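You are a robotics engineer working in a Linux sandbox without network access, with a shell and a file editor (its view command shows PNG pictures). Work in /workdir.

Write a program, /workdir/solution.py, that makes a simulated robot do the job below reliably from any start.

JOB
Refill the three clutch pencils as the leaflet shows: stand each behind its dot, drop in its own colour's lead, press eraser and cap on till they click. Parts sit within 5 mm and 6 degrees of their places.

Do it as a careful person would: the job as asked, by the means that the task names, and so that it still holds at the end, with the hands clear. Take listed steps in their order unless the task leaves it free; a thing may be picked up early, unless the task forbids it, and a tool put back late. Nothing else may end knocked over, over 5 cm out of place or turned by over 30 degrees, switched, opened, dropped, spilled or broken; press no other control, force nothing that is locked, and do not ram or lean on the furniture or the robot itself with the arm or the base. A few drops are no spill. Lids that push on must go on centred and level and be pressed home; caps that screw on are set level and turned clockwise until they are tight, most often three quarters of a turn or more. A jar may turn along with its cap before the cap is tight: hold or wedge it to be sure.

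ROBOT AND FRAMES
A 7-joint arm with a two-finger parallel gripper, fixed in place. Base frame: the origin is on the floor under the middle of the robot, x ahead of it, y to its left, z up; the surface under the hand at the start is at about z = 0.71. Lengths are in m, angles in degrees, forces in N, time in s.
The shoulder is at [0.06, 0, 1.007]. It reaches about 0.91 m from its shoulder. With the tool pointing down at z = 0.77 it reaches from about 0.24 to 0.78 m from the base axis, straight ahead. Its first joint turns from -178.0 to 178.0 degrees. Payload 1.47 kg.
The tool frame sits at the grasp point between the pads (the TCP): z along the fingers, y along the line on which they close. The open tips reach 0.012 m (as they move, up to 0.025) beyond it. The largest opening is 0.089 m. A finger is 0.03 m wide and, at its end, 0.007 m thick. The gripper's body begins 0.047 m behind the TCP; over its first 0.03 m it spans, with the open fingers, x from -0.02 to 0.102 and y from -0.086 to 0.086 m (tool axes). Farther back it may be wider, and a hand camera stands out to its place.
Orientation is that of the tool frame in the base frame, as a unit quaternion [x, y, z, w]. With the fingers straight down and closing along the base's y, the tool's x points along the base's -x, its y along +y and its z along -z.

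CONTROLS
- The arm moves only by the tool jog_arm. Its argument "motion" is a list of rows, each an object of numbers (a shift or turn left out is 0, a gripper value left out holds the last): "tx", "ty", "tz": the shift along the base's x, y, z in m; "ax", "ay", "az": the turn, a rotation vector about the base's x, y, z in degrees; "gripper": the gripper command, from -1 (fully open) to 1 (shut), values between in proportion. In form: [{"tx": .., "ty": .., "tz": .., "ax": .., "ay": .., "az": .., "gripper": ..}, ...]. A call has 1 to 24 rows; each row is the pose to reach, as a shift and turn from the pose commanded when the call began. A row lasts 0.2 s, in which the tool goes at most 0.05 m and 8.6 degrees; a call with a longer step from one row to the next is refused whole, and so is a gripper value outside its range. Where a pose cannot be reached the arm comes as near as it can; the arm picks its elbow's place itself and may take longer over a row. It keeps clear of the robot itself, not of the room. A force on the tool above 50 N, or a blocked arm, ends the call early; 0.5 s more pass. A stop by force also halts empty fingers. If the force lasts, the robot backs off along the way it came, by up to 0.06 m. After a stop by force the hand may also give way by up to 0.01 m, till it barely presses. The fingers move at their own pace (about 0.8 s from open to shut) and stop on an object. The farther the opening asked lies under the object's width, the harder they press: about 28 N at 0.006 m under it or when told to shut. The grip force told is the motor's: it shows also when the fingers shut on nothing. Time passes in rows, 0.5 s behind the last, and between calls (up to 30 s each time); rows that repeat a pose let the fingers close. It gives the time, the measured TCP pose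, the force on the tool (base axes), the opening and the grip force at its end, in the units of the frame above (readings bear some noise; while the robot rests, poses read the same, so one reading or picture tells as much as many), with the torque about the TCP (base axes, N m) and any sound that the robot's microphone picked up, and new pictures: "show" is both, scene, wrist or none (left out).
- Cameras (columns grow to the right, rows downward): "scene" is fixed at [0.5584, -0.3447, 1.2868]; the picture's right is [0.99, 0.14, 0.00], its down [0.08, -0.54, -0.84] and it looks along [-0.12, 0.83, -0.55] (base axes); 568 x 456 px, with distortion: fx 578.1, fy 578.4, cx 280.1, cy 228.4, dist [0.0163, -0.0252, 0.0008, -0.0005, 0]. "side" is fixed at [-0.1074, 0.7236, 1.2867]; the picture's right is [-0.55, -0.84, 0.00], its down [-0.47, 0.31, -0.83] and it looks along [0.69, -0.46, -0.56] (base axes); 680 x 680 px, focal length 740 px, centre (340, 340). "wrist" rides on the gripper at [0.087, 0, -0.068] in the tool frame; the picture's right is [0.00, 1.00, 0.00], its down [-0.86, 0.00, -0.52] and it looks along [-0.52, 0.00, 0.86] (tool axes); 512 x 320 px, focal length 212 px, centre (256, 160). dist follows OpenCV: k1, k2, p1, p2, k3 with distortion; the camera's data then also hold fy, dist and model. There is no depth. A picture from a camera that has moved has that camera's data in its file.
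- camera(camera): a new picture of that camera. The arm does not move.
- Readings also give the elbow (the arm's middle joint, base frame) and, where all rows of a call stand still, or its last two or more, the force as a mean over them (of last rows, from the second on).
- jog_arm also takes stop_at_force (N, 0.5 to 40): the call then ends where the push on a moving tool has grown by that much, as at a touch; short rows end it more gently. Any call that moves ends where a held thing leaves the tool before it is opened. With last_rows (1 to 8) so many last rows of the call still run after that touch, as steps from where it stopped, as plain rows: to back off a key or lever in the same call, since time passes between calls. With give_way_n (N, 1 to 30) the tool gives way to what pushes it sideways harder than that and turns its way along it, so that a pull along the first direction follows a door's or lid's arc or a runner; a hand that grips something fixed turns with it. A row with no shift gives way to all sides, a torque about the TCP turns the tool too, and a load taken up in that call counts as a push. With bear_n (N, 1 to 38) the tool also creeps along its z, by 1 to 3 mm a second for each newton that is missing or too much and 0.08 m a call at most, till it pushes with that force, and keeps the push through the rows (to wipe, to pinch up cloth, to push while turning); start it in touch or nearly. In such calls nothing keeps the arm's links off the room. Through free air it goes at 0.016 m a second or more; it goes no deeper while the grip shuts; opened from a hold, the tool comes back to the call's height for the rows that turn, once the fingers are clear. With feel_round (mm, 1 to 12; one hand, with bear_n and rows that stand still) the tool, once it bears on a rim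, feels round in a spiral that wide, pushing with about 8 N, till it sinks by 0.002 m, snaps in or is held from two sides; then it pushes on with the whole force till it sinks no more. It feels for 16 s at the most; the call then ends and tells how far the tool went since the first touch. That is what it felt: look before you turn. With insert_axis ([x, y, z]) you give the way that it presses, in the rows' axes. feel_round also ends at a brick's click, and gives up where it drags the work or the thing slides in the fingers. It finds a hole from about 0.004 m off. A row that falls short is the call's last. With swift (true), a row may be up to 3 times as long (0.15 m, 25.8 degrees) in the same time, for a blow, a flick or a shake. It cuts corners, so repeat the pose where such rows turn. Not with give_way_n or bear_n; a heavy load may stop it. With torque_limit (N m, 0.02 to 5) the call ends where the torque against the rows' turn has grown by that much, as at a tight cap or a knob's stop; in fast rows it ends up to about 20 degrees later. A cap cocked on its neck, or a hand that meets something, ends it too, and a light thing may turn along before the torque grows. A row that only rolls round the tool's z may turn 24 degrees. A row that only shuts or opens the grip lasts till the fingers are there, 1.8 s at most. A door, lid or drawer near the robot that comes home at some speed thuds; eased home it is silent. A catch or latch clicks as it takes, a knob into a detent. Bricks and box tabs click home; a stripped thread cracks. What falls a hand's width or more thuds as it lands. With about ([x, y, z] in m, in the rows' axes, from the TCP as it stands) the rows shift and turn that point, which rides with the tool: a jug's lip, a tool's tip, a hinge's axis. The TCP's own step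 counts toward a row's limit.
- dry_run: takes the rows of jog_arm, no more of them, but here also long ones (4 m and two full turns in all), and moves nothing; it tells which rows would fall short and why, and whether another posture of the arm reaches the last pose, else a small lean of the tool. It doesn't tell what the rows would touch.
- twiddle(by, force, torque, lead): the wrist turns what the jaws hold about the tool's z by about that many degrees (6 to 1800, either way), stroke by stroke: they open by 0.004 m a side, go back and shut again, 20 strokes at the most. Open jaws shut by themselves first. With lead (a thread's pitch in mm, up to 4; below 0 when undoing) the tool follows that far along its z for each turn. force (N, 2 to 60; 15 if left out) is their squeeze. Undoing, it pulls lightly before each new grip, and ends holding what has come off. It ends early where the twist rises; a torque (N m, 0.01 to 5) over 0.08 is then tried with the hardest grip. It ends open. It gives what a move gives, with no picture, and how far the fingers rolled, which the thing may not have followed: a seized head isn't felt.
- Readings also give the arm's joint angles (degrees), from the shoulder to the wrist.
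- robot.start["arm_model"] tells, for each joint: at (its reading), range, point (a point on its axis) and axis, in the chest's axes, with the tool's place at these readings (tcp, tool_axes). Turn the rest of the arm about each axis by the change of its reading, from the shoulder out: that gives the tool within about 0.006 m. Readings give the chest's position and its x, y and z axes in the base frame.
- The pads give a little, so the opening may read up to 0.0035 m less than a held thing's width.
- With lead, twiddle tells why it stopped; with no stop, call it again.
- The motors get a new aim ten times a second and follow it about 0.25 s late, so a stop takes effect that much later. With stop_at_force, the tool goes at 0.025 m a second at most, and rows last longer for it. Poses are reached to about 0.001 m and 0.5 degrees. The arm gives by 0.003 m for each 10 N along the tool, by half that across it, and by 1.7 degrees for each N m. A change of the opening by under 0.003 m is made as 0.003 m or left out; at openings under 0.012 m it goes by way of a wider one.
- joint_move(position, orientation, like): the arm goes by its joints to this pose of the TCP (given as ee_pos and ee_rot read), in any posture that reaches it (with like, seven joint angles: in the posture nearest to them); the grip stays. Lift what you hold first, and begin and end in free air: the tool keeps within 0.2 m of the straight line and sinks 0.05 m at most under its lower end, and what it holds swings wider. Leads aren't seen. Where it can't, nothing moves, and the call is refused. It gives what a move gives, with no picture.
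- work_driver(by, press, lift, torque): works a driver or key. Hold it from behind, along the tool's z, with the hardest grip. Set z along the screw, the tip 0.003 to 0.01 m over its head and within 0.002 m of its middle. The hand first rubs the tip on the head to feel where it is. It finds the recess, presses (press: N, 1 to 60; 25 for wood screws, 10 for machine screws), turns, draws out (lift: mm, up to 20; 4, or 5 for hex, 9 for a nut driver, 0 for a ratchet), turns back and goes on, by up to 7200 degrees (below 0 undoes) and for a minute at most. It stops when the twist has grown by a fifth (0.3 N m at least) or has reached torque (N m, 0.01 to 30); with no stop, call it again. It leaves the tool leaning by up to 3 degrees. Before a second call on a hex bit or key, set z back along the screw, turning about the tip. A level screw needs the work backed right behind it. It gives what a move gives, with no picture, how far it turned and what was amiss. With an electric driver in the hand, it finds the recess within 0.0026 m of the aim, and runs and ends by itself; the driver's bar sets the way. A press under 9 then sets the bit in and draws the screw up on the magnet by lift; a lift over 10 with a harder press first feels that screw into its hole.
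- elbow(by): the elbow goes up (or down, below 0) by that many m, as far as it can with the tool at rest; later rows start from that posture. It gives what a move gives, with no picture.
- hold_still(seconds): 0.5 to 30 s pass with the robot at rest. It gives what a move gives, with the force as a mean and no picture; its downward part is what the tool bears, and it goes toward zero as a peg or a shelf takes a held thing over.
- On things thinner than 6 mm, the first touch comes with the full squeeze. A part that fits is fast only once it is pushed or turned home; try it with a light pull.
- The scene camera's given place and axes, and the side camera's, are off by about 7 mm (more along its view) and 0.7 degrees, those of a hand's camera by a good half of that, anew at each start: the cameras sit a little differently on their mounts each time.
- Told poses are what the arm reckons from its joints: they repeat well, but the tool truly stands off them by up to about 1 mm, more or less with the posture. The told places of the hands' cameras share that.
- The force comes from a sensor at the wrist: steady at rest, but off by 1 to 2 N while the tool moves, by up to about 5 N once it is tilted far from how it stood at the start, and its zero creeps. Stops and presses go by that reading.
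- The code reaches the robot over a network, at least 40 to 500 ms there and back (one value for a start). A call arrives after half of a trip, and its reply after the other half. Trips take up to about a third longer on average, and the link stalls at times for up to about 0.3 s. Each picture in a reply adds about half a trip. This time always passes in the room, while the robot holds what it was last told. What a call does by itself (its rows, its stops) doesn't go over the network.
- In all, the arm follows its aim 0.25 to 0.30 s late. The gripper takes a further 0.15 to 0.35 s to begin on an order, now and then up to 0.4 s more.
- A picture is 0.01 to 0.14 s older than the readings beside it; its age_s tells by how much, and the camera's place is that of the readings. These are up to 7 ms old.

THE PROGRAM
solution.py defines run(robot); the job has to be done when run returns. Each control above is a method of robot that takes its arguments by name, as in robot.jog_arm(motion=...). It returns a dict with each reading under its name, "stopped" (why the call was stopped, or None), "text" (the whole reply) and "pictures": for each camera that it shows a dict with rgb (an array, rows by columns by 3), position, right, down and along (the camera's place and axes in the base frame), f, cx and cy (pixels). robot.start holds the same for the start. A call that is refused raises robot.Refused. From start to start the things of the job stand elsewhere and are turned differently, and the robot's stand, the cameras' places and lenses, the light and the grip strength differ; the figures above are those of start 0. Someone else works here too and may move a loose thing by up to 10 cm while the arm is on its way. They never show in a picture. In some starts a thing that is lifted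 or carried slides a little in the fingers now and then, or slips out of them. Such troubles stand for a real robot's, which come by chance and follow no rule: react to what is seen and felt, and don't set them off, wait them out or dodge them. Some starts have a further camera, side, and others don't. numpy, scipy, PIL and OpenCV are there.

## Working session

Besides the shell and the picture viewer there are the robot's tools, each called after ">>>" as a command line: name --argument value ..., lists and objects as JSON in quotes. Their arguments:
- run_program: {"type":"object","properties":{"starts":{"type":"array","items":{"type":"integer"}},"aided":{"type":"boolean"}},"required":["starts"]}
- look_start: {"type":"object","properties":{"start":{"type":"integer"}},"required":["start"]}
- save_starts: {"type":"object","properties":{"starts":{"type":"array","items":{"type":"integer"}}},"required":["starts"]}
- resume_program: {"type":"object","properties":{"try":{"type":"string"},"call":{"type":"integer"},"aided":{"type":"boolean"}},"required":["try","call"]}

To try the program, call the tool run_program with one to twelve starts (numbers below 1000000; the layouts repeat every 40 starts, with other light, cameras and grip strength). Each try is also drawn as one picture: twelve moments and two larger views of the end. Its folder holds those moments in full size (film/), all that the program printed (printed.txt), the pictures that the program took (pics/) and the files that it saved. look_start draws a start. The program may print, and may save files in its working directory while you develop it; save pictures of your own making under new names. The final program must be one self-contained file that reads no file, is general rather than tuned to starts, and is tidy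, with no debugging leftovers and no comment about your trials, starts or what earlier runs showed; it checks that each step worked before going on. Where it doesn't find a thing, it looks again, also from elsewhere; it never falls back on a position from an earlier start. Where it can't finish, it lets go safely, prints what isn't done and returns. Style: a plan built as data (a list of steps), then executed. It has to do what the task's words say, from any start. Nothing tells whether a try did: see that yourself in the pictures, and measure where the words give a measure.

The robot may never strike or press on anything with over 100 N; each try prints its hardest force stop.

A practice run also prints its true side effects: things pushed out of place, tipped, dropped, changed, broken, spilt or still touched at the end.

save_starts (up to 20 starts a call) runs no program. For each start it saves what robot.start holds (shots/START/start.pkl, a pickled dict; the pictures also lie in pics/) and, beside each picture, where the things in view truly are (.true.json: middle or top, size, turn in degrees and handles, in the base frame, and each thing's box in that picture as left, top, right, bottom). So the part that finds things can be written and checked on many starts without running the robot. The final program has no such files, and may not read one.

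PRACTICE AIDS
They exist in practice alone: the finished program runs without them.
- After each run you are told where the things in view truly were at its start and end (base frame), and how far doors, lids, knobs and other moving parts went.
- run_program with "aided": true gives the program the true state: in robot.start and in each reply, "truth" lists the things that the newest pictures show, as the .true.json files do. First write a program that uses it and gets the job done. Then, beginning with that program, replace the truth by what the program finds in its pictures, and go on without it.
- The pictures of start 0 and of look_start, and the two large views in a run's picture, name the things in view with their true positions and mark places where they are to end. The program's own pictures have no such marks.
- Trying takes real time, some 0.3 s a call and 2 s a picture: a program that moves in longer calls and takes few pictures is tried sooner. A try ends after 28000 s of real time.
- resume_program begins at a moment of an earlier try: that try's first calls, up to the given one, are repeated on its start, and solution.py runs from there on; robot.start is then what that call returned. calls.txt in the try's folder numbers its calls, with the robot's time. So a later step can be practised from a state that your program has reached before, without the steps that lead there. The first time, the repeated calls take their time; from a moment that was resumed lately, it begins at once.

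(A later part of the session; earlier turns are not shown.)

>>> run_program --starts '[154,155,156,157,158,159,160,161,162,164,166,167]'

```text
start 154: the program ran to its end; ended at 962 s after 486 calls; force stops 0; side effects: none; picture: runs/035_start154/film.png
truly, at the start (base frame, m): pencil stand middle [0.568, 0.36, 0.738], turned -49.0 degrees; clutch pencil middle [0.347, 0.494, 0.738], turned 149.0 degrees; colour lead middle [0.76, 0.23, 0.769], turned -45.0 degrees; clutch pencil middle [0.371, 0.535, 0.738], turned 149.0 degrees; colour lead middle [0.696, 0.294, 0.769], turned -45.0 degrees; clutch pencil middle [0.322, 0.453, 0.738], turned 149.0 degrees; colour lead middle [0.728, 0.262, 0.769], turned -45.0 degrees; eraser plug middle [0.661, 0.258, 0.723], turned -45.0 degrees; push cap middle [0.676, 0.152, 0.728], turned 170.0 degrees; eraser plug middle [0.693, 0.227, 0.723], turned -45.0 degrees; push cap middle [0.658, 0.191, 0.735], turned -45.0 degrees; eraser plug middle [0.73, 0.146, 0.714], turned -13.0 degrees; push cap middle [0.626, 0.223, 0.735], turned -45.0 degrees; pencil rest middle [0.344, 0.495, 0.723], turned -31.0 degrees
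truly, at the end (base frame, m): pencil stand middle [0.568, 0.36, 0.738], turned -49.0 degrees; clutch pencil middle [0.539, 0.401, 0.785], turned 134.0 degrees; colour lead middle [0.54, 0.401, 0.781], turned -29.0 degrees; clutch pencil middle [0.572, 0.365, 0.785], turned 120.0 degrees; colour lead middle [0.573, 0.364, 0.781], turned -45.0 degrees; clutch pencil middle [0.605, 0.325, 0.785], turned -90.0 degrees; colour lead middle [0.605, 0.326, 0.781], turned -46.0 degrees; eraser plug middle [0.573, 0.364, 0.85], turned -57.0 degrees; push cap middle [0.54, 0.401, 0.848], turned 120.0 degrees; eraser plug middle [0.54, 0.401, 0.85], turned -44.0 degrees; push cap middle [0.573, 0.364, 0.848], turned -45.0 degrees; eraser plug middle [0.605, 0.326, 0.85], turned -105.0 degrees; push cap middle [0.605, 0.326, 0.848], turned -76.0 degrees; refill rack middle [0.692, 0.226, 0.735], turned -45.0 degrees; pencil leaflet middle [0.665, 0.571, 0.843], turned -39.0 degrees; pencil rest middle [0.344, 0.495, 0.723], turned -31.0 degrees
truly, parts that move: top grey drawer slides from 0 (shut) to 400 (open) mm: 0 at the start, 0 to 0 on the way, 0 at the end
All three pencils are refilled.

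start 155: the program ran to its end; ended at 1040 s after 492 calls; force stops 0; side effects: none; picture: runs/035_start155/film.png
truly, at the start (base frame, m): pencil stand middle [0.422, 0.263, 0.738], turned -177.0 degrees; clutch pencil middle [0.205, 0.425, 0.738], turned 137.0 degrees; colour lead middle [0.61, 0.122, 0.769], turned -44.0 degrees; clutch pencil middle [0.238, 0.461, 0.738], turned 137.0 degrees; colour lead middle [0.546, 0.184, 0.769], turned -44.0 degrees; clutch pencil middle [0.173, 0.39, 0.738], turned 137.0 degrees; colour lead middle [0.578, 0.153, 0.769], turned -44.0 degrees; eraser plug middle [0.647, 0.127, 0.714], turned 43.0 degrees; push cap middle [0.532, 0.06, 0.728], turned 13.0 degrees; eraser plug middle [0.651, 0.162, 0.714], turned -135.0 degrees; push cap middle [0.509, 0.081, 0.735], turned -44.0 degrees; eraser plug middle [0.63, 0.054, 0.714], turned -21.0 degrees; push cap middle [0.476, 0.112, 0.735], turned -44.0 degrees; refill rack middle [0.543, 0.117, 0.735], turned -44.0 degrees
truly, at the end (base frame, m): pencil stand middle [0.422, 0.263, 0.738], turned -177.0 degrees; clutch pencil middle [0.472, 0.259, 0.785], turned -75.0 degrees; colour lead middle [0.472, 0.26, 0.781], turned -117.0 degrees; clutch pencil middle [0.423, 0.257, 0.785], turned -2.0 degrees; colour lead middle [0.422, 0.257, 0.781], turned -61.0 degrees; clutch pencil middle [0.373, 0.256, 0.785], turned 91.0 degrees; colour lead middle [0.372, 0.254, 0.781], turned 30.0 degrees; eraser plug middle [0.373, 0.255, 0.85], turned 42.0 degrees; push cap middle [0.472, 0.26, 0.848], turned 149.0 degrees; eraser plug middle [0.422, 0.257, 0.85], turned 129.0 degrees; push cap middle [0.422, 0.257, 0.848], turned -60.0 degrees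; eraser plug middle [0.472, 0.26, 0.85], turned 114.0 degrees; push cap middle [0.373, 0.255, 0.848], turned -29.0 degrees; refill rack middle [0.543, 0.117, 0.735], turned -44.0 degrees; pencil leaflet middle [0.623, 0.413, 0.843], turned -38.0 degrees; pencil rest middle [0.203, 0.427, 0.723], turned -43.0 degrees
truly, parts that move: top grey drawer slides from 0 (shut) to 400 (open) mm: 0 at the start, 0 to 0 on the way, 0 at the end; remote volume down button slides from 0 (shut) to 2 (open) mm: -0 at the start, -0 to -0 on the way, -0 at the end; remote volume up button slides from 0 (shut) to 2 (open) mm: -0 at the start, -0 to -0 on the way, -0 at the end
All three pencils are refilled.

start 156: the program ran to its end; ended at 1234 s after 536 calls; force stops 0; side effects: none; picture: runs/035_start156/film.png
truly, at the start (base frame, m): pencil stand middle [0.497, 0.405, 0.738], turned -23.0 degrees; clutch pencil middle [0.267, 0.51, 0.738], turned 150.0 degrees; colour lead middle [0.689, 0.23, 0.769], turned -45.0 degrees; clutch pencil middle [0.29, 0.552, 0.738], turned 150.0 degrees; colour lead middle [0.626, 0.294, 0.769], turned -45.0 degrees; clutch pencil middle [0.243, 0.469, 0.738], turned 150.0 degrees; colour lead middle [0.658, 0.262, 0.769], turned -45.0 degrees; eraser plug middle [0.613, 0.351, 0.714], turned 78.0 degrees; push cap middle [0.619, 0.159, 0.735], turned -45.0 degrees; eraser plug middle [0.687, 0.305, 0.714], turned -50.0 degrees; push cap middle [0.588, 0.21, 0.728], turned 101.0 degrees; eraser plug middle [0.635, 0.122, 0.714], turned -35.0 degrees; push cap middle [0.555, 0.223, 0.735], turned -45.0 degrees; pencil rest middle [0.264, 0.512, 0.723], turned -30.0 degrees; refill rack middle [0.622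, 0.227, 0.735], turned -45.0 degrees; pencil leaflet middle [0.606, 0.573, 0.843], turned -41.0 degrees
truly, at the end (base frame, m): pencil stand middle [0.497, 0.405, 0.738], turned -23.0 degrees; clutch pencil middle [0.454, 0.43, 0.785], turned 120.0 degrees; colour lead middle [0.454, 0.43, 0.781], turned -117.0 degrees; clutch pencil middle [0.499, 0.411, 0.785], turned 118.0 degrees; colour lead middle [0.499, 0.409, 0.781], turned -47.0 degrees; clutch pencil middle [0.546, 0.389, 0.785], turned -74.0 degrees; colour lead middle [0.546, 0.39, 0.781], turned -54.0 degrees; push cap middle [0.454, 0.429, 0.848], turned -45.0 degrees; eraser plug middle [0.5, 0.41, 0.85], turned -80.0 degrees; push cap middle [0.5, 0.41, 0.848], turned -91.0 degrees; eraser plug middle [0.454, 0.429, 0.85], turned 131.0 degrees; push cap middle [0.546, 0.39, 0.848], turned -104.0 degrees; pencil leaflet middle [0.606, 0.573, 0.843], turned -41.0 degrees; refill rack middle [0.622, 0.226, 0.735], turned -45.0 degrees; pencil rest middle [0.264, 0.512, 0.723], turned -30.0 degrees; television middle [0.699, 0.752, 1.012], turned -45.0 degrees
truly, parts that move: top grey drawer slides from 0 (shut) to 400 (open) mm: 0 at the start, 0 to 0 on the way, 0 at the end; remote volume down button slides from 0 (shut) to 2 (open) mm: -0 at the start, -0 to -0 on the way, -0 at the end
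All three pencils are refilled.

start 157: the program ran to its end; ended at 1096 s after 467 calls; force stops 0; side effects: none; picture: runs/035_start157/film.png
truly, at the start (base frame, m): pencil stand middle [0.445, 0.288, 0.738], turned -33.0 degrees; clutch pencil middle [0.203, 0.434, 0.738], turned 139.0 degrees; colour lead middle [0.654, 0.124, 0.769], turned -45.0 degrees; clutch pencil middle [0.235, 0.47, 0.738], turned 139.0 degrees; colour lead middle [0.59, 0.188, 0.769], turned -45.0 degrees; clutch pencil middle [0.171, 0.398, 0.738], turned 139.0 degrees; colour lead middle [0.622, 0.156, 0.769], turned -45.0 degrees; eraser plug middle [0.431, 0.124, 0.714], turned -177.0 degrees; push cap middle [0.583, 0.053, 0.735], turned -45.0 degrees; eraser plug middle [0.624, 0.024, 0.714], turned -59.0 degrees; push cap middle [0.535, 0.075, 0.728], turned -135.0 degrees; eraser plug middle [0.672, 0.086, 0.714], turned 17.0 degrees; push cap middle [0.52, 0.117, 0.735], turned -45.0 degrees; refill rack middle [0.587, 0.12, 0.735], turned -45.0 degrees
truly, at the end (base frame, m): pencil stand middle [0.445, 0.288, 0.738], turned -33.0 degrees; clutch pencil middle [0.406, 0.321, 0.785], turned 91.0 degrees; colour lead middle [0.406, 0.32, 0.781], turned -117.0 degrees; clutch pencil middle [0.448, 0.293, 0.785], turned 119.0 degrees; colour lead middle [0.449, 0.292, 0.782], turned -168.0 degrees; clutch pencil middle [0.49, 0.264, 0.785], turned -61.0 degrees; colour lead middle [0.489, 0.265, 0.781], turned -47.0 degrees; eraser plug middle [0.406, 0.32, 0.85], turned 101.0 degrees; push cap middle [0.406, 0.32, 0.848], turned -76.0 degrees; eraser plug middle [0.449, 0.292, 0.85], turned 88.0 degrees; push cap middle [0.449, 0.292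, 0.849], turned -30.0 degrees; eraser plug middle [0.49, 0.265, 0.85], turned -56.0 degrees; push cap middle [0.49, 0.265, 0.848], turned -122.0 degrees; pencil leaflet middle [0.57, 0.457, 0.843], turned -53.0 degrees; refill rack middle [0.587, 0.12, 0.735], turned -45.0 degrees; pencil rest middle [0.201, 0.436, 0.723], turned -41.0 degrees
truly, parts that move: top grey drawer slides from 0 (shut) to 400 (open) mm: 0 at the start, 0 to 0 on the way, 0 at the end; remote volume down button slides from 0 (shut) to 2 (open) mm: -0 at the start, -0 to -0 on the way, -0 at the end; remote volume up button slides from 0 (shut) to 2 (open) mm: -0 at the start, -0 to -0 on the way, -0 at the end
All three pencils are refilled.

start 158: the program ran to its end; ended at 850 s after 436 calls; force stops 0; side effects: none; picture: runs/035_start158/film.png
truly, at the start (base frame, m): pencil stand middle [0.523, 0.354, 0.738], turned -27.0 degrees; clutch pencil middle [0.32, 0.481, 0.738], turned 140.0 degrees; colour lead middle [0.732, 0.229, 0.769], turned -37.0 degrees; clutch pencil middle [0.351, 0.518, 0.738], turned 140.0 degrees; colour lead middle [0.661, 0.284, 0.769], turned -37.0 degrees; clutch pencil middle [0.29, 0.444, 0.738], turned 140.0 degrees; colour lead middle [0.697, 0.257, 0.769], turned -37.0 degrees; eraser plug middle [0.62, 0.092, 0.714], turned 168.0 degrees; push cap middle [0.674, 0.128, 0.728], turned -121.0 degrees; eraser plug middle [0.582, 0.132, 0.714], turned 22.0 degrees; push cap middle [0.636, 0.177, 0.735], turned -37.0 degrees; eraser plug middle [0.702, 0.19, 0.723], turned -37.0 degrees; push cap middle [0.582, 0.193, 0.728], turned -127.0 degrees; pencil rest middle [0.318, 0.483, 0.723], turned -40.0 degrees
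truly, at the end (base frame, m): pencil stand middle [0.523, 0.354, 0.738], turned -27.0 degrees; clutch pencil middle [0.481, 0.383, 0.785], turned 119.0 degrees; colour lead middle [0.481, 0.383, 0.781], turned -108.0 degrees; clutch pencil middle [0.526, 0.36, 0.785], turned 118.0 degrees; colour lead middle [0.527, 0.36, 0.781], turned -55.0 degrees; clutch pencil middle [0.57, 0.336, 0.785], turned -76.0 degrees; colour lead middle [0.571, 0.337, 0.781], turned -54.0 degrees; eraser plug middle [0.482, 0.382, 0.85], turned 116.0 degrees; push cap middle [0.482, 0.382, 0.848], turned 105.0 degrees; eraser plug middle [0.57, 0.337, 0.85], turned -91.0 degrees; push cap middle [0.527, 0.359, 0.848], turned -40.0 degrees; push cap middle [0.57, 0.337, 0.848], turned -105.0 degrees; pencil leaflet middle [0.684, 0.497, 0.843], turned -46.0 degrees; refill rack middle [0.666, 0.216, 0.735], turned -37.0 degrees; pencil rest middle [0.318, 0.483, 0.723], turned -40.0 degrees; television middle [0.734, 0.717, 1.012], turned -45.0 degrees
truly, parts that move: remote volume down button slides from 0 (shut) to 2 (open) mm: -0 at the start, -0 to -0 on the way, -0 at the end; top grey drawer slides from 0 (shut) to 400 (open) mm: 0 at the start, 0 to 0 on the way, 0 at the end
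All three pencils are refilled.

start 159: the program ran to its end; ended at 1200 s after 515 calls; force stops 0; side effects: none; picture: runs/035_start159/film.png
truly, at the start (base frame, m): pencil stand middle [0.353, 0.425, 0.738], turned -52.0 degrees; clutch pencil middle [0.135, 0.595, 0.738], turned 120.0 degrees; colour lead middle [0.583, 0.265, 0.769], turned -45.0 degrees; clutch pencil middle [0.177, 0.619, 0.738], turned 120.0 degrees; colour lead middle [0.52, 0.329, 0.769], turned -45.0 degrees; clutch pencil middle [0.094, 0.571, 0.738], turned 120.0 degrees; colour lead middle [0.551, 0.297, 0.769], turned -45.0 degrees; eraser plug middle [0.374, 0.297, 0.714], turned -121.0 degrees; push cap middle [0.519, 0.174, 0.728], turned -45.0 degrees; eraser plug middle [0.63, 0.288, 0.714], turned 12.0 degrees; push cap middle [0.481, 0.226, 0.735], turned -45.0 degrees; eraser plug middle [0.406, 0.265, 0.714], turned 137.0 degrees; push cap middle [0.449, 0.258, 0.735], turned -45.0 degrees; pencil rest middle [0.134, 0.598, 0.723], turned -60.0 degrees
truly, at the end (base frame, m): pencil stand middle [0.353, 0.425, 0.738], turned -52.0 degrees; clutch pencil middle [0.326, 0.47, 0.785], turned 134.0 degrees; colour lead middle [0.327, 0.469, 0.781], turned -129.0 degrees; clutch pencil middle [0.357, 0.429, 0.785], turned 122.0 degrees; colour lead middle [0.358, 0.428, 0.781], turned -37.0 degrees; clutch pencil middle [0.389, 0.388, 0.785], turned -61.0 degrees; colour lead middle [0.389, 0.389, 0.781], turned -45.0 degrees; eraser plug middle [0.388, 0.389, 0.85], turned -13.0 degrees; push cap middle [0.326, 0.469, 0.848], turned 120.0 degrees; push cap middle [0.358, 0.428, 0.848], turned -148.0 degrees; eraser plug middle [0.358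, 0.428, 0.85], turned 170.0 degrees; push cap middle [0.388, 0.389, 0.848], turned -167.0 degrees; pencil leaflet middle [0.538, 0.575, 0.843], turned -51.0 degrees; refill rack middle [0.516, 0.262, 0.735], turned -45.0 degrees; pencil rest middle [0.134, 0.598, 0.723], turned -60.0 degrees; top grey drawer middle [0.305, 0.503, 0.549], slid to 0.0 (shut 0.0, open 0.4)
truly, parts that move: top grey drawer slides from 0 (shut) to 400 (open) mm: 0 at the start, 0 to 0 on the way, 0 at the end; remote volume down button slides from 0 (shut) to 2 (open) mm: -0 at the start, -0 to -0 on the way, -0 at the end; remote volume up button slides from 0 (shut) to 2 (open) mm: -0 at the start, -0 to -0 on the way, -0 at the end
All three pencils are refilled.

start 160: the program ran to its end; ended at 1250 s after 525 calls; force stops 0; side effects: none; picture: runs/035_start160/film.png
truly, at the start (base frame, m): pencil stand middle [0.458, 0.353, 0.738], turned -62.0 degrees; clutch pencil middle [0.324, 0.514, 0.738], turned 129.0 degrees; colour lead middle [0.72, 0.211, 0.769], turned -42.0 degrees; clutch pencil middle [0.362, 0.544, 0.738], turned 129.0 degrees; colour lead middle [0.653, 0.271, 0.769], turned -42.0 degrees; clutch pencil middle [0.287, 0.484, 0.738], turned 129.0 degrees; colour lead middle [0.686, 0.241, 0.769], turned -42.0 degrees; eraser plug middle [0.653, 0.311, 0.714], turned 43.0 degrees; push cap middle [0.653, 0.137, 0.735], turned -42.0 degrees; eraser plug middle [0.653, 0.204, 0.723], turned -42.0 degrees; push cap middle [0.619, 0.15, 0.728], turned -143.0 degrees; eraser plug middle [0.611, 0.351, 0.714], turned -18.0 degrees; push cap middle [0.571, 0.203, 0.728], turned -147.0 degrees; pencil rest middle [0.323, 0.516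, 0.723], turned -51.0 degrees; pencil leaflet middle [0.622, 0.573, 0.843], turned -54.0 degrees; eraser middle [0.297, 0.693, 0.716], turned -30.0 degrees
truly, at the end (base frame, m): pencil stand middle [0.458, 0.353, 0.738], turned -62.0 degrees; clutch pencil middle [0.44, 0.401, 0.785], turned 119.0 degrees; colour lead middle [0.44, 0.4, 0.781], turned -87.0 degrees; clutch pencil middle [0.463, 0.356, 0.785], turned 106.0 degrees; colour lead middle [0.463, 0.356, 0.781], turned -43.0 degrees; clutch pencil middle [0.488, 0.311, 0.785], turned -29.0 degrees; colour lead middle [0.487, 0.312, 0.781], turned -74.0 degrees; eraser plug middle [0.463, 0.355, 0.85], turned 177.0 degrees; push cap middle [0.44, 0.4, 0.848], turned -45.0 degrees; eraser plug middle [0.44, 0.4, 0.85], turned -30.0 degrees; push cap middle [0.463, 0.355, 0.848], turned 120.0 degrees; eraser plug middle [0.488, 0.312, 0.85], turned -78.0 degrees; push cap middle [0.488, 0.312, 0.848], turned -60.0 degrees; pencil rest middle [0.322, 0.516, 0.723], turned -51.0 degrees; pencil leaflet middle [0.622, 0.573, 0.843], turned -54.0 degrees; refill rack middle [0.651, 0.202, 0.735], turned -41.0 degrees
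truly, parts that move: top grey drawer slides from 0 (shut) to 400 (open) mm: 0 at the start, 0 to 0 on the way, 0 at the end
All three pencils are refilled.

start 161: the program ran to its end; ended at 1135 s after 543 calls; force stops 0; side effects: none; picture: runs/035_start161/film.png
truly, at the start (base frame, m): pencil stand middle [0.372, 0.359, 0.738], turned -24.0 degrees; clutch pencil middle [0.147, 0.472, 0.738], turned 144.0 degrees; colour lead middle [0.583, 0.195, 0.769], turned -45.0 degrees; clutch pencil middle [0.175, 0.511, 0.738], turned 144.0 degrees; colour lead middle [0.52, 0.258, 0.769], turned -45.0 degrees; clutch pencil middle [0.118, 0.434, 0.738], turned 144.0 degrees; colour lead middle [0.551, 0.226, 0.769], turned -45.0 degrees; eraser plug middle [0.484, 0.223, 0.723], turned -45.0 degrees; push cap middle [0.513, 0.124, 0.735], turned -45.0 degrees; eraser plug middle [0.491, 0.28, 0.714], turned 120.0 degrees; push cap middle [0.494, 0.158, 0.728], turned 20.0 degrees; eraser plug middle [0.616, 0.177, 0.714], turned -32.0 degrees; push cap middle [0.449, 0.188, 0.735], turned -45.0 degrees; refill rack middle [0.516, 0.191, 0.735], turned -45.0 degrees
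truly, at the end (base frame, m): pencil stand middle [0.372, 0.359, 0.738], turned -24.0 degrees; clutch pencil middle [0.329, 0.385, 0.785], turned 91.0 degrees; colour lead middle [0.329, 0.385, 0.781], turned -126.0 degrees; clutch pencil middle [0.375, 0.365, 0.785], turned 90.0 degrees; colour lead middle [0.374, 0.364, 0.781], turned -57.0 degrees; clutch pencil middle [0.422, 0.343, 0.785], turned -59.0 degrees; colour lead middle [0.421, 0.344, 0.781], turned -46.0 degrees; eraser plug middle [0.375, 0.364, 0.85], turned -165.0 degrees; push cap middle [0.329, 0.384, 0.848], turned -150.0 degrees; eraser plug middle [0.329, 0.384, 0.85], turned 79.0 degrees; push cap middle [0.375, 0.364, 0.848], turned 90.0 degrees; push cap middle [0.421, 0.344, 0.848], turned -180.0 degrees; pencil leaflet middle [0.551, 0.489, 0.843], turned -56.0 degrees; refill rack middle [0.516, 0.191, 0.735], turned -45.0 degrees; pencil rest middle [0.144, 0.474, 0.723], turned -36.0 degrees; television middle [0.593, 0.717, 1.012], turned -45.0 degrees
truly, parts that move: top grey drawer slides from 0 (shut) to 400 (open) mm: 0 at the start, 0 to 0 on the way, 0 at the end; remote volume down button slides from 0 (shut) to 2 (open) mm: -0 at the start, -0 to -0 on the way, -0 at the end; remote volume up button slides from 0 (shut) to 2 (open) mm: -0 at the start, -0 to -0 on the way, -0 at the end
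All three pencils are refilled.

start 162: the program ran to its end; ended at 1126 s after 525 calls; force stops 0; side effects: none; picture: runs/035_start162/film.png
truly, at the start (base frame, m): pencil stand middle [0.522, 0.452, 0.738], turned 16.0 degrees; clutch pencil middle [0.32, 0.542, 0.738], turned 117.0 degrees; colour lead middle [0.731, 0.269, 0.769], turned -45.0 degrees; clutch pencil middle [0.362, 0.564, 0.738], turned 117.0 degrees; colour lead middle [0.667, 0.332, 0.769], turned -45.0 degrees; clutch pencil middle [0.277, 0.52, 0.738], turned 117.0 degrees; colour lead middle [0.699, 0.3, 0.769], turned -45.0 degrees; eraser plug middle [0.644, 0.363, 0.714], turned -82.0 degrees; push cap middle [0.682, 0.198, 0.728], turned -133.0 degrees; eraser plug middle [0.489, 0.276, 0.714], turned 15.0 degrees; push cap middle [0.628, 0.229, 0.735], turned -45.0 degrees; eraser plug middle [0.736, 0.221, 0.714], turned -46.0 degrees; push cap middle [0.596, 0.261, 0.735], turned -45.0 degrees; refill rack middle [0.663, 0.265, 0.735], turned -45.0 degrees; pencil rest middle [0.318, 0.545, 0.723], turned -63.0 degrees
truly, at the end (base frame, m): pencil stand middle [0.522, 0.452, 0.738], turned 16.0 degrees; clutch pencil middle [0.471, 0.444, 0.785], turned 150.0 degrees; colour lead middle [0.472, 0.444, 0.781], turned -120.0 degrees; clutch pencil middle [0.522, 0.457, 0.785], turned -60.0 degrees; colour lead middle [0.521, 0.458, 0.781], turned -45.0 degrees; clutch pencil middle [0.569, 0.47, 0.785], turned -74.0 degrees; colour lead middle [0.569, 0.472, 0.781], turned -45.0 degrees; eraser plug middle [0.521, 0.457, 0.85], turned 125.0 degrees; push cap middle [0.472, 0.444, 0.848], turned 136.0 degrees; eraser plug middle [0.472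, 0.444, 0.85], turned -75.0 degrees; push cap middle [0.521, 0.457, 0.848], turned -44.0 degrees; push cap middle [0.569, 0.472, 0.849], turned -45.0 degrees; pencil leaflet middle [0.672, 0.61, 0.843], turned -47.0 degrees; refill rack middle [0.663, 0.265, 0.735], turned -44.0 degrees; pencil rest middle [0.318, 0.545, 0.723], turned -63.0 degrees; television middle [0.734, 0.788, 1.012], turned -45.0 degrees
truly, parts that move: top grey drawer slides from 0 (shut) to 400 (open) mm: 0 at the start, 0 to 0 on the way, 0 at the end; remote volume up button slides from 0 (shut) to 2 (open) mm: -0 at the start, -0 to -0 on the way, -0 at the end
All three pencils are refilled.

start 164: the program ran to its end; ended at 1930 s after 918 calls; force stops 0; side effects: none; picture: runs/035_start164/film.png
truly, at the start (base frame, m): pencil stand middle [0.376, 0.282, 0.738], turned 167.0 degrees; clutch pencil middle [0.164, 0.478, 0.738], turned 161.0 degrees; colour lead middle [0.619, 0.159, 0.769], turned -45.0 degrees; clutch pencil middle [0.18, 0.523, 0.738], turned 161.0 degrees; colour lead middle [0.555, 0.223, 0.769], turned -45.0 degrees; clutch pencil middle [0.149, 0.433, 0.738], turned 161.0 degrees; colour lead middle [0.587, 0.191, 0.769], turned -45.0 degrees; eraser plug middle [0.681, 0.161, 0.714], turned -37.0 degrees; push cap middle [0.548, 0.089, 0.735], turned -45.0 degrees; eraser plug middle [0.551, 0.156, 0.723], turned -45.0 degrees; push cap middle [0.516, 0.12, 0.735], turned -45.0 degrees; eraser plug middle [0.613, 0.215, 0.714], turned -140.0 degrees; push cap middle [0.47, 0.147, 0.728], turned 152.0 degrees; pencil rest middle [0.162, 0.479, 0.723], turned -19.0 degrees; eraser middle [0.226, 0.622, 0.716], turned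 -30.0 degrees; pencil leaflet middle [0.558, 0.482, 0.843], turned -38.0 degrees
truly, at the end (base frame, m): pencil stand middle [0.376, 0.282, 0.738], turned 167.0 degrees; clutch pencil middle [0.424, 0.265, 0.785], turned -1.0 degrees; colour lead middle [0.423, 0.264, 0.781], turned -18.0 degrees; clutch pencil middle [0.374, 0.277, 0.785], turned 32.0 degrees; colour lead middle [0.373, 0.276, 0.781], turned -30.0 degrees; clutch pencil middle [0.326, 0.288, 0.785], turned 76.0 degrees; colour lead middle [0.326, 0.287, 0.781], turned 56.0 degrees; eraser plug middle [0.326, 0.287, 0.85], turned -27.0 degrees; push cap middle [0.423, 0.265, 0.848], turned -30.0 degrees; eraser plug middle [0.374, 0.276, 0.85], turned -105.0 degrees; push cap middle [0.374, 0.276, 0.848], turned -45.0 degrees; push cap middle [0.355, 0.422, 0.717], turned -5.0 degrees; refill rack middle [0.551, 0.156, 0.735], turned -45.0 degrees; pencil leaflet middle [0.558, 0.482, 0.843], turned -38.0 degrees; pencil rest middle [0.162, 0.479, 0.723], turned -19.0 degrees; top grey drawer middle [0.34, 0.397, 0.549], slid to 0.0 (shut 0.0, open 0.4)
truly, parts that move: top grey drawer slides from 0 (shut) to 400 (open) mm: 0 at the start, 0 to 0 on the way, 0 at the end; remote volume down button slides from 0 (shut) to 2 (open) mm: -0 at the start, -0 to -0 on the way, -0 at the end
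press the cap onto the right pencil: the green cap doesn't go in
press the cap onto the right pencil: the green pencil isn't where it was
press the cap onto the right pencil: the green pencil isn't where it was
press the cap onto the right pencil: the green pencil isn't where it was
press the cap onto the right pencil: the green pencil isn't where it was
press the cap onto the right pencil: the green pencil isn't where it was
Not done: press the cap onto the right pencil

start 166: the program ran to its end; ended at 1075 s after 505 calls; force stops 0; side effects: none; picture: runs/035_start166/film.png
truly, at the start (base frame, m): pencil stand middle [0.538, 0.361, 0.738], turned -68.0 degrees; clutch pencil middle [0.332, 0.537, 0.738], turned 134.0 degrees; colour lead middle [0.759, 0.247, 0.769], turned -45.0 degrees; clutch pencil middle [0.366, 0.57, 0.738], turned 134.0 degrees; colour lead middle [0.696, 0.311, 0.769], turned -45.0 degrees; clutch pencil middle [0.297, 0.503, 0.738], turned 134.0 degrees; colour lead middle [0.727, 0.279, 0.769], turned -45.0 degrees; eraser plug middle [0.835, 0.257, 0.714], turned 81.0 degrees; push cap middle [0.688, 0.177, 0.735], turned -45.0 degrees; eraser plug middle [0.728, 0.147, 0.714], turned 37.0 degrees; push cap middle [0.676, 0.204, 0.728], turned -170.0 degrees; eraser plug middle [0.661, 0.139, 0.714], turned 172.0 degrees; push cap middle [0.625, 0.24, 0.735], turned -45.0 degrees; refill rack middle [0.692, 0.244, 0.735], turned -45.0 degrees; pencil leaflet middle [0.712, 0.545, 0.843], turned -52.0 degrees; pencil rest middle [0.33, 0.539, 0.723], turned -46.0 degrees
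truly, at the end (base frame, m): pencil stand middle [0.538, 0.361, 0.738], turned -68.0 degrees; clutch pencil middle [0.524, 0.411, 0.785], turned 135.0 degrees; colour lead middle [0.524, 0.41, 0.781], turned -30.0 degrees; clutch pencil middle [0.542, 0.365, 0.785], turned 120.0 degrees; colour lead middle [0.543, 0.364, 0.781], turned -45.0 degrees; clutch pencil middle [0.563, 0.316, 0.785], turned -44.0 degrees; colour lead middle [0.563, 0.317, 0.782], turned -40.0 degrees; eraser plug middle [0.525, 0.41, 0.85], turned 132.0 degrees; push cap middle [0.525, 0.41, 0.848], turned -34.0 degrees; eraser plug middle [0.563, 0.317, 0.85], turned 149.0 degrees; push cap middle [0.543, 0.364, 0.848], turned 166.0 degrees; eraser plug middle [0.543, 0.364, 0.85], turned 132.0 degrees; push cap middle [0.563, 0.317, 0.849], turned -59.0 degrees; refill rack middle [0.691, 0.243, 0.735], turned -46.0 degrees; pencil leaflet middle [0.712, 0.545, 0.843], turned -52.0 degrees; pencil rest middle [0.33, 0.539, 0.723], turned -46.0 degrees
truly, parts that move: top grey drawer slides from 0 (shut) to 400 (open) mm: 0 at the start, 0 to 0 on the way, 0 at the end; remote volume down button slides from 0 (shut) to 2 (open) mm: -0 at the start, -0 to -0 on the way, -0 at the end
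All three pencils are refilled.

start 167: the program ran to its end; ended at 1021 s after 505 calls; force stops 0; side effects: none; picture: runs/035_start167/film.png
truly, at the start (base frame, m): pencil stand middle [0.41, 0.334, 0.738], turned 106.0 degrees; clutch pencil middle [0.208, 0.484, 0.738], turned 135.0 degrees; colour lead middle [0.654, 0.195, 0.769], turned -45.0 degrees; clutch pencil middle [0.242, 0.518, 0.738], turned 135.0 degrees; colour lead middle [0.59, 0.258, 0.769], turned -45.0 degrees; clutch pencil middle [0.174, 0.45, 0.738], turned 135.0 degrees; colour lead middle [0.622, 0.227, 0.769], turned -45.0 degrees; eraser plug middle [0.462, 0.199, 0.714], turned 145.0 degrees; push cap middle [0.583, 0.124, 0.735], turned -45.0 degrees; eraser plug middle [0.631, 0.265, 0.714], turned 26.0 degrees; push cap middle [0.551, 0.156, 0.735], turned -45.0 degrees; eraser plug middle [0.567, 0.082, 0.714], turned 174.0 degrees; push cap middle [0.52, 0.188, 0.735], turned -45.0 degrees; refill rack middle [0.587, 0.191, 0.735], turned -45.0 degrees
truly, at the end (base frame, m): pencil stand middle [0.41, 0.334, 0.738], turned 106.0 degrees; clutch pencil middle [0.418, 0.284, 0.785], turned 2.0 degrees; colour lead middle [0.417, 0.284, 0.781], turned 3.0 degrees; clutch pencil middle [0.406, 0.332, 0.785], turned 4.0 degrees; colour lead middle [0.405, 0.332, 0.781], turned -162.0 degrees; clutch pencil middle [0.39, 0.38, 0.785], turned 117.0 degrees; colour lead middle [0.391, 0.379, 0.781], turned -34.0 degrees; eraser plug middle [0.391, 0.38, 0.85], turned -158.0 degrees; push cap middle [0.417, 0.284, 0.848], turned 1.0 degrees; eraser plug middle [0.405, 0.332, 0.85], turned 23.0 degrees; push cap middle [0.405, 0.332, 0.848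], turned -135.0 degrees; eraser plug middle [0.417, 0.284, 0.85], turned -97.0 degrees; push cap middle [0.391, 0.38, 0.848], turned -121.0 degrees; pencil leaflet middle [0.628, 0.476, 0.843], turned -45.0 degrees; refill rack middle [0.587, 0.191, 0.735], turned -45.0 degrees; pencil rest middle [0.206, 0.487, 0.723], turned -45.0 degrees
truly, parts that move: top grey drawer slides from 0 (shut) to 400 (open) mm: 0 at the start, 0 to 0 on the way, 0 at the end
All three pencils are refilled.
```

View /workdir/runs/035_start164/film.png

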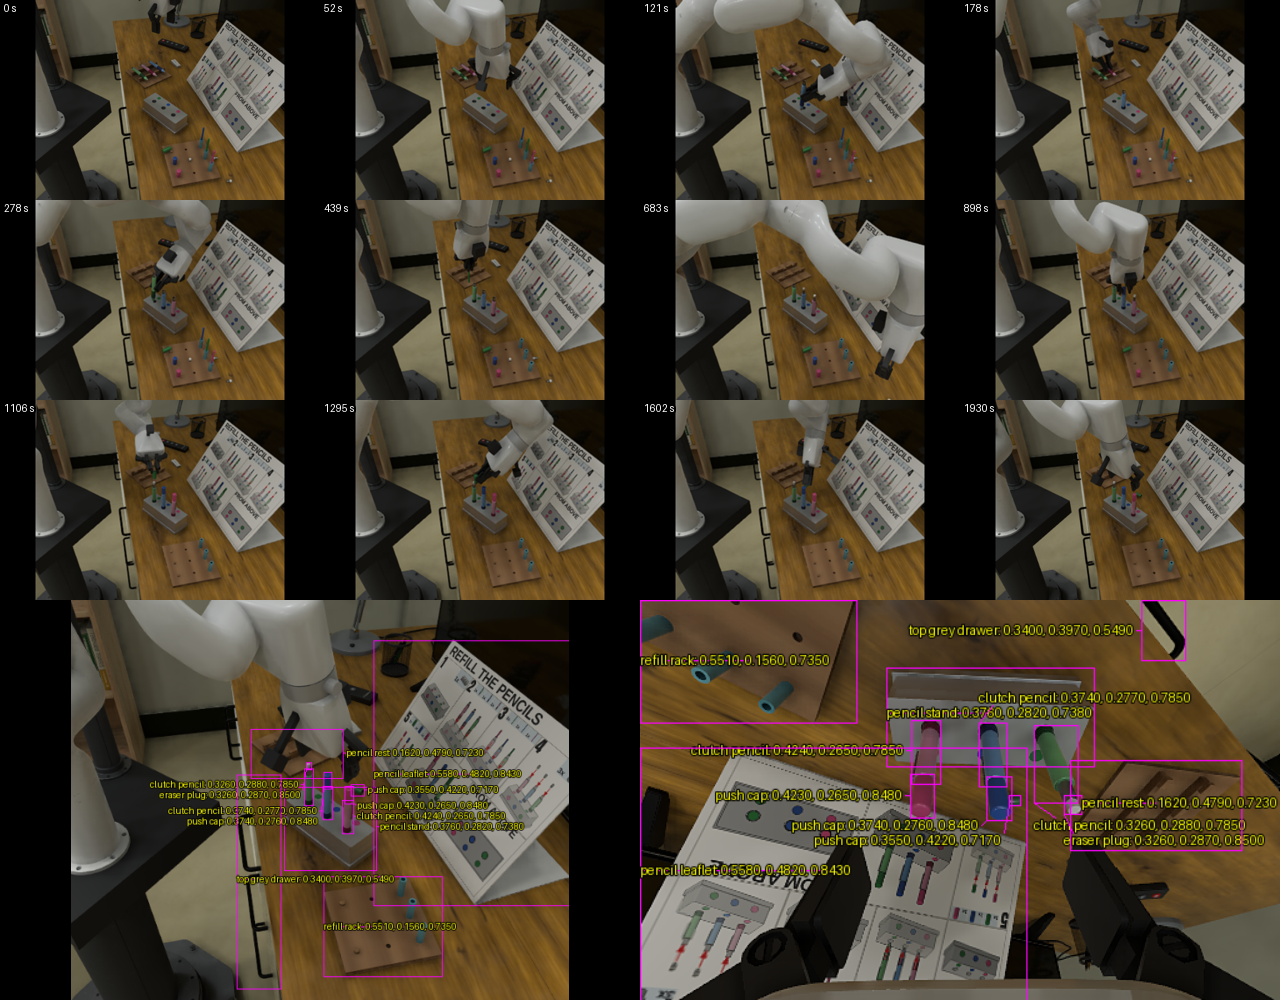

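```bash
cd /workdir && cat runs/035_start164/printed.txt; ls runs/035_start164/pics | wc -l; wc -l runs/035_start164/calls.txt; for d in runs/035_*; do echo $d; cat $d/printed.txt; done; sed -n 1,330p solution.py
```

```text
press the cap onto the right pencil: the green cap doesn't go in
press the cap onto the right pencil: the green pencil isn't where it was
press the cap onto the right pencil: the green pencil isn't where it was
press the cap onto the right pencil: the green pencil isn't where it was
press the cap onto the right pencil: the green pencil isn't where it was
press the cap onto the right pencil: the green pencil isn't where it was
Not done: press the cap onto the right pencil
308
908 runs/035_start164/calls.txt
runs/035_start154
All three pencils are refilled.
runs/035_start155
All three pencils are refilled.
runs/035_start156
All three pencils are refilled.
runs/035_start157
All three pencils are refilled.
runs/035_start158
All three pencils are refilled.
runs/035_start159
All three pencils are refilled.
runs/035_start160
All three pencils are refilled.
runs/035_start161
All three pencils are refilled.
runs/035_start162
All three pencils are refilled.
runs/035_start164
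press the cap onto the right pencil: the green cap doesn't go in
press the cap onto the right pencil: the green pencil isn't where it was
press the cap onto the right pencil: the green pencil isn't where it was
press the cap onto the right pencil: the green pencil isn't where it was
press the cap onto the right pencil: the green pencil isn't where it was
press the cap onto the right pencil: the green pencil isn't where it was
Not done: press the cap onto the right pencil
runs/035_start166
All three pencils are refilled.
runs/035_start167
All three pencils are refilled.
"""Refills three clutch pencils: stands each behind its dot, drops in its lead, and presses eraser and cap on.

The hand's camera is calibrated on the pencil stand. Every thing is found by fitting its shape to pictures, and is
looked at again just before it is taken or used. The job itself is the list PLAN at the end of this file.
"""
import math
from dataclasses import dataclass, field
from functools import cache, cached_property
from itertools import permutations, product, takewhile

import cv2
import numpy as np
from scipy.spatial import ConvexHull
from scipy.spatial.transform import Rotation

MM = 0.001
UP = np.array([0.0, 0.0, 1.0])


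# --------------------------------------------------------------------------- geometry

def unit(v):
    v = np.asarray(v, float)
    return v / np.linalg.norm(v, axis=-1, keepdims=True)


def length(v):
    return float(np.linalg.norm(v))


def heading(deg):
    return np.array([math.cos(math.radians(deg)), math.sin(math.radians(deg)), 0.0])


def bearing(v):
    return math.degrees(math.atan2(v[1], v[0]))


def wrap(deg):
    return (deg + 180.0) % 360.0 - 180.0


def angle_between(a, b):
    return math.degrees(math.acos(np.clip(unit(a) @ unit(b), -1.0, 1.0)))


def turn_by(vector):
    return Rotation.from_rotvec(np.radians(vector)).as_matrix()


def turn(axis, deg):
    return turn_by(unit(axis) * deg)


def turn_vector(rot):
    return np.degrees(Rotation.from_matrix(rot).as_rotvec())


def shortest_turn(a, b):
    """The least rotation that takes direction a to direction b."""
    axis = np.cross(a, b)
    return turn(axis, angle_between(a, b)) if length(axis) > 1e-9 else np.eye(3)


def hand_axes(side, lean, roll=0.0):
    """Tool axes with the camera on bearing `side`; `lean` swings the fingers that way from straight down."""
    h, a = heading(side), math.radians(lean)
    z = h * math.sin(a) - UP * math.cos(a)
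    x = h * math.cos(a) + UP * math.sin(a)
    rot = np.column_stack([x, np.cross(z, x), z])
    return turn(h, roll) @ rot if roll else rot


@dataclass
class Pose:
    pos: np.ndarray
    rot: np.ndarray

    def to_world(self, local):
        return np.asarray(local) @ self.rot.T + self.pos

    def to_local(self, world):
        return (np.asarray(world) - self.pos) @ self.rot

    def carrying(self, local):
        """The pose in the world of something that has the pose `local` in this frame."""
        return Pose(self.to_world(local.pos), self.rot @ local.rot)

    def seeing(self, world):
        """The pose in this frame of something that has the pose `world`."""
        return Pose(self.to_local(world.pos), self.rot.T @ world.rot)

    def shifted(self, by):
        return Pose(self.pos + by, self.rot)


def pose_with(local, world, rot):
    """The tool pose of orientation rot that has the tool point `local` at `world`."""
    return Pose(np.asarray(world) - rot @ np.asarray(local), rot)


# --------------------------------------------------------------------------- the arm's model

def spins(axis, radians):
    """Rotation matrices about the y (1) or z (2) axis."""
    c, s = np.cos(radians), np.sin(radians)
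    i, j = (2, 0) if axis == 1 else (0, 1)
    out = np.zeros(np.shape(c) + (3, 3))
    out[..., axis, axis] = 1.0
    out[..., i, i], out[..., i, j], out[..., j, i], out[..., j, j] = c, -s, s, c
    return out


class Kinematics:
    """Forward and inverse kinematics of the arm, whose joints turn about z, y, z, y, z, y, z."""

    # Within these joint angles the wrist never has to flip and the camera stays clear of the forearm.
    EASY = ((-90, -70, -100, 20, -125, 2, -165), (170, 100, 100, 155, 125, 160, 165))

    def __init__(self, start):
        model = start["arm_model"]
        ranges = np.array(model["range"], float) + [8.0, -8.0]
        self.limits = np.column_stack([np.maximum(ranges[:, 0], self.EASY[0]), np.minimum(ranges[:, 1], self.EASY[1])])
        points = np.array(model["point"] + [model["tcp"]]) + start["chest position"]
        links = self.link_axes(np.array(model["at"])[None])
        self.shoulder = points[1]
        self.upper = (points[3] - points[1]) @ links[2][0]
        self.fore = (points[5] - points[3]) @ links[3][0]
        self.hand = (points[7] - points[5]) @ links[5][0]
        self.tool_axes = links[6][0].T @ Rotation.from_matrix(np.array(model["tool_axes"]).T).as_matrix()

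    @staticmethod
    def link_axes(angles):
        links, rot = [], np.eye(3)
        for i, angle in enumerate(np.radians(angles).T):
            rot = rot @ spins(2 - i % 2, angle)
            links.append(rot)
        return links

    def forward(self, angles):
        """Elbows, wrists and tool poses of the postures (n x 7)."""
        links = self.link_axes(np.atleast_2d(angles))
        elbow = self.shoulder + links[2] @ self.upper
        wrist = elbow + links[3] @ self.fore
        tools = [Pose(p, r) for p, r in zip(wrist + links[5] @ self.hand, links[6] @ self.tool_axes)]
        return elbow, wrist, tools

    def postures(self, pose):
        """All postures within the joints' ranges that reach the pose, sampled along the last joint."""
        q7 = np.radians(np.tile(np.arange(-170.0, 170.1, 2.0), 2))
        branch = np.repeat([1.0, -1.0], len(q7) // 2)
        link6 = pose.rot @ self.tool_axes.T @ spins(2, -q7)
        span = pose.pos - link6 @ self.hand - self.shoulder
        a, b, c = length(self.upper), length(self.fore), np.linalg.norm(span, axis=1)
        bend = (c * c - a * a - b * b) / (2 * a * b)
        q4 = (np.arccos(np.clip(bend, -1, 1)) + math.atan2(self.upper[0], self.upper[2])
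              - math.atan2(self.fore[0], self.fore[2]))
        chord = self.upper + spins(1, q4) @ self.fore
        beta = np.arctan2(chord[:, 0], chord[:, 2])
        d, axis6 = span / c[:, None], link6[:, :, 1]
        along = np.sum(d * axis6, 1)
        e = axis6 - along[:, None] * d
        size = np.maximum(np.linalg.norm(e, axis=1), 1e-9)
        e /= size[:, None]
        cos = -along / np.tan(q4 - beta) / size
        ok = (np.abs(bend) < 1) & (np.abs(cos) <= 1)
        m = cos[:, None] * e + (branch * np.sqrt(np.clip(1 - cos * cos, 0, 1)))[:, None] * np.cross(d, e)
        y3, z3 = np.cross(d, m), np.cos(beta)[:, None] * d - np.sin(beta)[:, None] * m
        link3 = np.stack([np.cross(y3, z3), y3, z3], 2)
        rest = (link3 @ spins(1, q4)).transpose(0, 2, 1) @ link6
        q = np.degrees(np.column_stack([
            np.arctan2(z3[:, 1], z3[:, 0]), np.arccos(np.clip(z3[:, 2], -1, 1)),
            np.arctan2(link3[:, 2, 1], -link3[:, 2, 0]), q4, np.arctan2(-rest[:, 0, 1], rest[:, 1, 1]),
            np.arctan2(-rest[:, 2, 0], rest[:, 2, 2]), q7]))[ok]
        mirrored = q * [1, -1, 1, 1, 1, 1, 1] + [180, 0, 180, 0, 0, 0, 0]
        mirrored[:, [0, 2]] = wrap(mirrored[:, [0, 2]])
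        q = np.vstack([q, mirrored])
        q[:, 5] = (q[:, 5] + 140.0) % 360.0 - 140.0
        return q[np.all((q > self.limits[:, 0]) & (q < self.limits[:, 1]), 1)]

    def strain(self, q):
        """How awkward postures are: joints near their ends, the elbow swung aside, the arm stretched."""
        room = np.minimum(q - self.limits[:, 0], self.limits[:, 1] - q)
        swing = np.degrees(np.arcsin(np.abs(np.sin(np.radians(q[:, 1])) * np.sin(np.radians(q[:, 2])))))
        return (np.sum(np.clip(1 - room / 30.0, 0, 1) ** 2, 1) * 4 + (swing / 35.0) ** 2 + (q[:, 2] / 110.0) ** 2
                + (q[:, 4] / 170.0) ** 2)

    def posture(self, pose, near=None, pull=1.0):
        """The easiest posture for the pose (close to `near`, if given) and its cost, or (None, inf)."""
        q = self.postures(pose)
        if not len(q):
            return None, math.inf
        cost = self.strain(q)
        if near is not None:
            cost = cost + pull * np.sum(((q - near) / 150.0) ** 2, 1)
        return q[np.argmin(cost)], float(cost.min())


# --------------------------------------------------------------------------- shapes (sizes in mm)

COLOURS = ("pink", "blue", "green")
FIXTURES = ("stand", "rack", "rest", "leaflet", "backdrop")
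LENGTH = {"pencil": 126 * MM, "lead": 95 * MM, "eraser": 16 * MM, "cap": 28 * MM}
RADIUS = {"pencil": 7 * MM, "lead": 2.8 * MM, "eraser": 4 * MM, "cap": 7 * MM}
FINGER_EDGE = 15.4 * MM
WIDE_OPEN = 0.0887
LEAFLET_FOOT, LEAFLET_SLOPE = -98.6, 0.53
HOLE_ROW, DOT_ROW = 6, -19


class Convex:
    """A convex piece of a thing, in the thing's own frame, and the colour that it shows."""

    def __init__(self, corners, colour=None):
        self.corners, self.colour = np.array(corners, float) * MM, colour
        planes = ConvexHull(self.corners).equations
        self.planes = planes[np.unique(planes.round(5), axis=0, return_index=True)[1]]

    def distance(self, points):
        return np.max(points @ self.planes[:, :3].T + self.planes[:, 3], -1)

    def entry(self, eye, rays, margin=0.0):
        """How far along the rays from the eye the piece, grown by the margin, begins; inf where they miss it."""
        at_eye = self.planes[:, :3] @ eye + self.planes[:, 3] - margin
        slope = rays @ self.planes[:, :3].T
        crossing = -at_eye / np.where(np.abs(slope) < 1e-12, 1e-12, slope)
        enter = np.max(np.where(slope < 0, crossing, 0.0), -1)
        return np.where(enter < np.min(np.where(slope >= 0, crossing, np.inf), -1), enter, np.inf)


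def box(x, y, z, colour=None):
    return Convex([(a, b, c) for a in x for b in y for c in z], colour)


def round_piece(z, diameter, colour=None, at=(0.0, 0.0)):
    """A cylinder or cone along z."""
    ring = np.array([heading(a)[:2] for a in range(0, 360, 15)]) / 2
    return Convex([(*(at + p * d), h) for h, d in zip(z, np.broadcast_to(diameter, len(z))) for p in ring], colour)


@cache
def part_pieces(kind, colour):
    """The parts stand on their origin as they do in the finished pencil."""
    if kind == "pencil":
        return [round_piece((0, 8), (4, 7), "any"), round_piece((8, 22), (7, 14), colour),
                round_piece((22, 57), 15, colour), round_piece((57, 112), 14, colour),
                round_piece((112, 126), 9, "any"), round_piece((126, 126.05), 6.3, "bore")]
    if kind == "lead":
        return [round_piece((0, 95), 5.6, colour)]
    if kind == "eraser":
        return [round_piece(z, width, colour or "white") for z, width in (((0, 6), 5), ((6, 9), 7), ((9, 16), 8))]
    return [round_piece((0, 26, 27.4, 28), (14, 14, 12.8, 10), colour)]


@cache
def fixture_pieces(kind):
    """The fixtures stand on their origin; y points away from their front."""
    if kind == "stand":
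        holes = [round_piece((56, 56.05), 16.3, "dark", (x, HOLE_ROW)) for x in (-50, 0, 50)]
        dots = [round_piece((56, 56.05), 13.5, "paint", (x, DOT_ROW)) for x in (-50, 0, 50)]
        return [box((-85, 85), (-32, 32), (0, 56)), box((-88, 88), (-35, 35), (0, 6))] + holes + dots
    if kind == "rack":
        tubes = [round_piece((11, 50), 11, "teal", (x, 50)) for x in (-45, 0, 45)]
        pegs = [round_piece((11, 21), 8.4, None, (x, -50)) for x in (-45, 0, 45)]
        return [box((-75, 75), (-75, 75), (0, 11), "brown")] + tubes + pegs
    if kind == "rest":
        return [box((-80, 80), (-75, 75), (0, 8))] + [box((x - 5, x + 5), (-73, 73), (8, 27)) for x in (-29, 29)]
    if kind == "backdrop":
        return [box((-900, 900), (40, 200), (0, 700))]
    profile = [(LEAFLET_FOOT + z * LEAFLET_SLOPE, z) for z in (4, 265)] + [(96, 0)]
    return [Convex([(x, y, z) for x in (-210, 210) for y, z in profile], "white")]


def fingertip(opening):
    """How far the fingertips reach beyond the TCP."""
    return (math.sqrt(55.0 ** 2 - (opening / MM / 2 - 8.9) ** 2) - 30.04) * MM


def hand_boxes(opening):
    """Boxes (x, y, z ranges) round the fingers, the gripper's body, the camera and the wrist."""
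    gap, tip = opening / MM / 2, fingertip(opening) / MM
    finger = [((-15.4, 15.4), (gap, gap + 7), (tip - 20, tip)), ((-15.4, 15.4), (gap, gap + 13), (tip - 40, tip - 20)),
              ((-19, 19), (gap, gap + 34), (tip - 72, tip - 40)), ((-19, 19), (0, max(gap + 34, 64)), (-115, tip - 72))]
    mirrored = [(x, (-y[1], -y[0]), z) for x, y, z in finger]
    return finger + mirrored + [
        ((-21, 21), (-30, 30), (-75, -47)), ((-55, 38), (-38, 38), (-115, -72)), ((-45, 45), (-52, 52), (-160, -115)),
        ((70, 107), (-18, 18), (-99, -58)), ((35, 90), (-8, 8), (-135, -90)), ((-48, 48), (-48, 48), (-290, -160))]


@cache
def hand_pieces(opening):
    return [box(*ranges) for ranges in hand_boxes(opening)]


@cache
def hand_cloud(opening):
    """Points all over the hand, closest together at the fingertips."""
    clouds = []
    for ranges in hand_boxes(opening):
        step = np.interp(ranges[2][1], (-170, -60, 10, 20), (16, 7, 3, 2))
        ticks = [np.linspace(lo, hi, math.ceil((hi - lo) / step) + 1) for lo, hi in ranges]
        grid = np.stack(np.meshgrid(*ticks), -1).reshape(-1, 3)
        clouds.append(grid[np.any(grid[:, :, None] == np.array(ranges), (1, 2))])
    return np.vstack(clouds) * MM


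@dataclass(eq=False)
class Thing:
    kind: str
    colour: str
    pose: Pose

    def __str__(self):
        return f"the {self.kind}" if self.kind in FIXTURES + ("eraser",) else f"the {self.colour} {self.kind}"

    @property
    def pieces(self):
        return fixture_pieces(self.kind) if self.kind in FIXTURES else part_pieces(self.kind, self.colour)

    @cached_property
    def corners(self):
        return np.vstack([piece.corners for piece in self.pieces])

    @cached_property
    def bounds(self):
        return np.array([self.corners.min(0), self.corners.max(0)])

    @property
    def axis(self):
        return self.pose.rot[:, 2]
```

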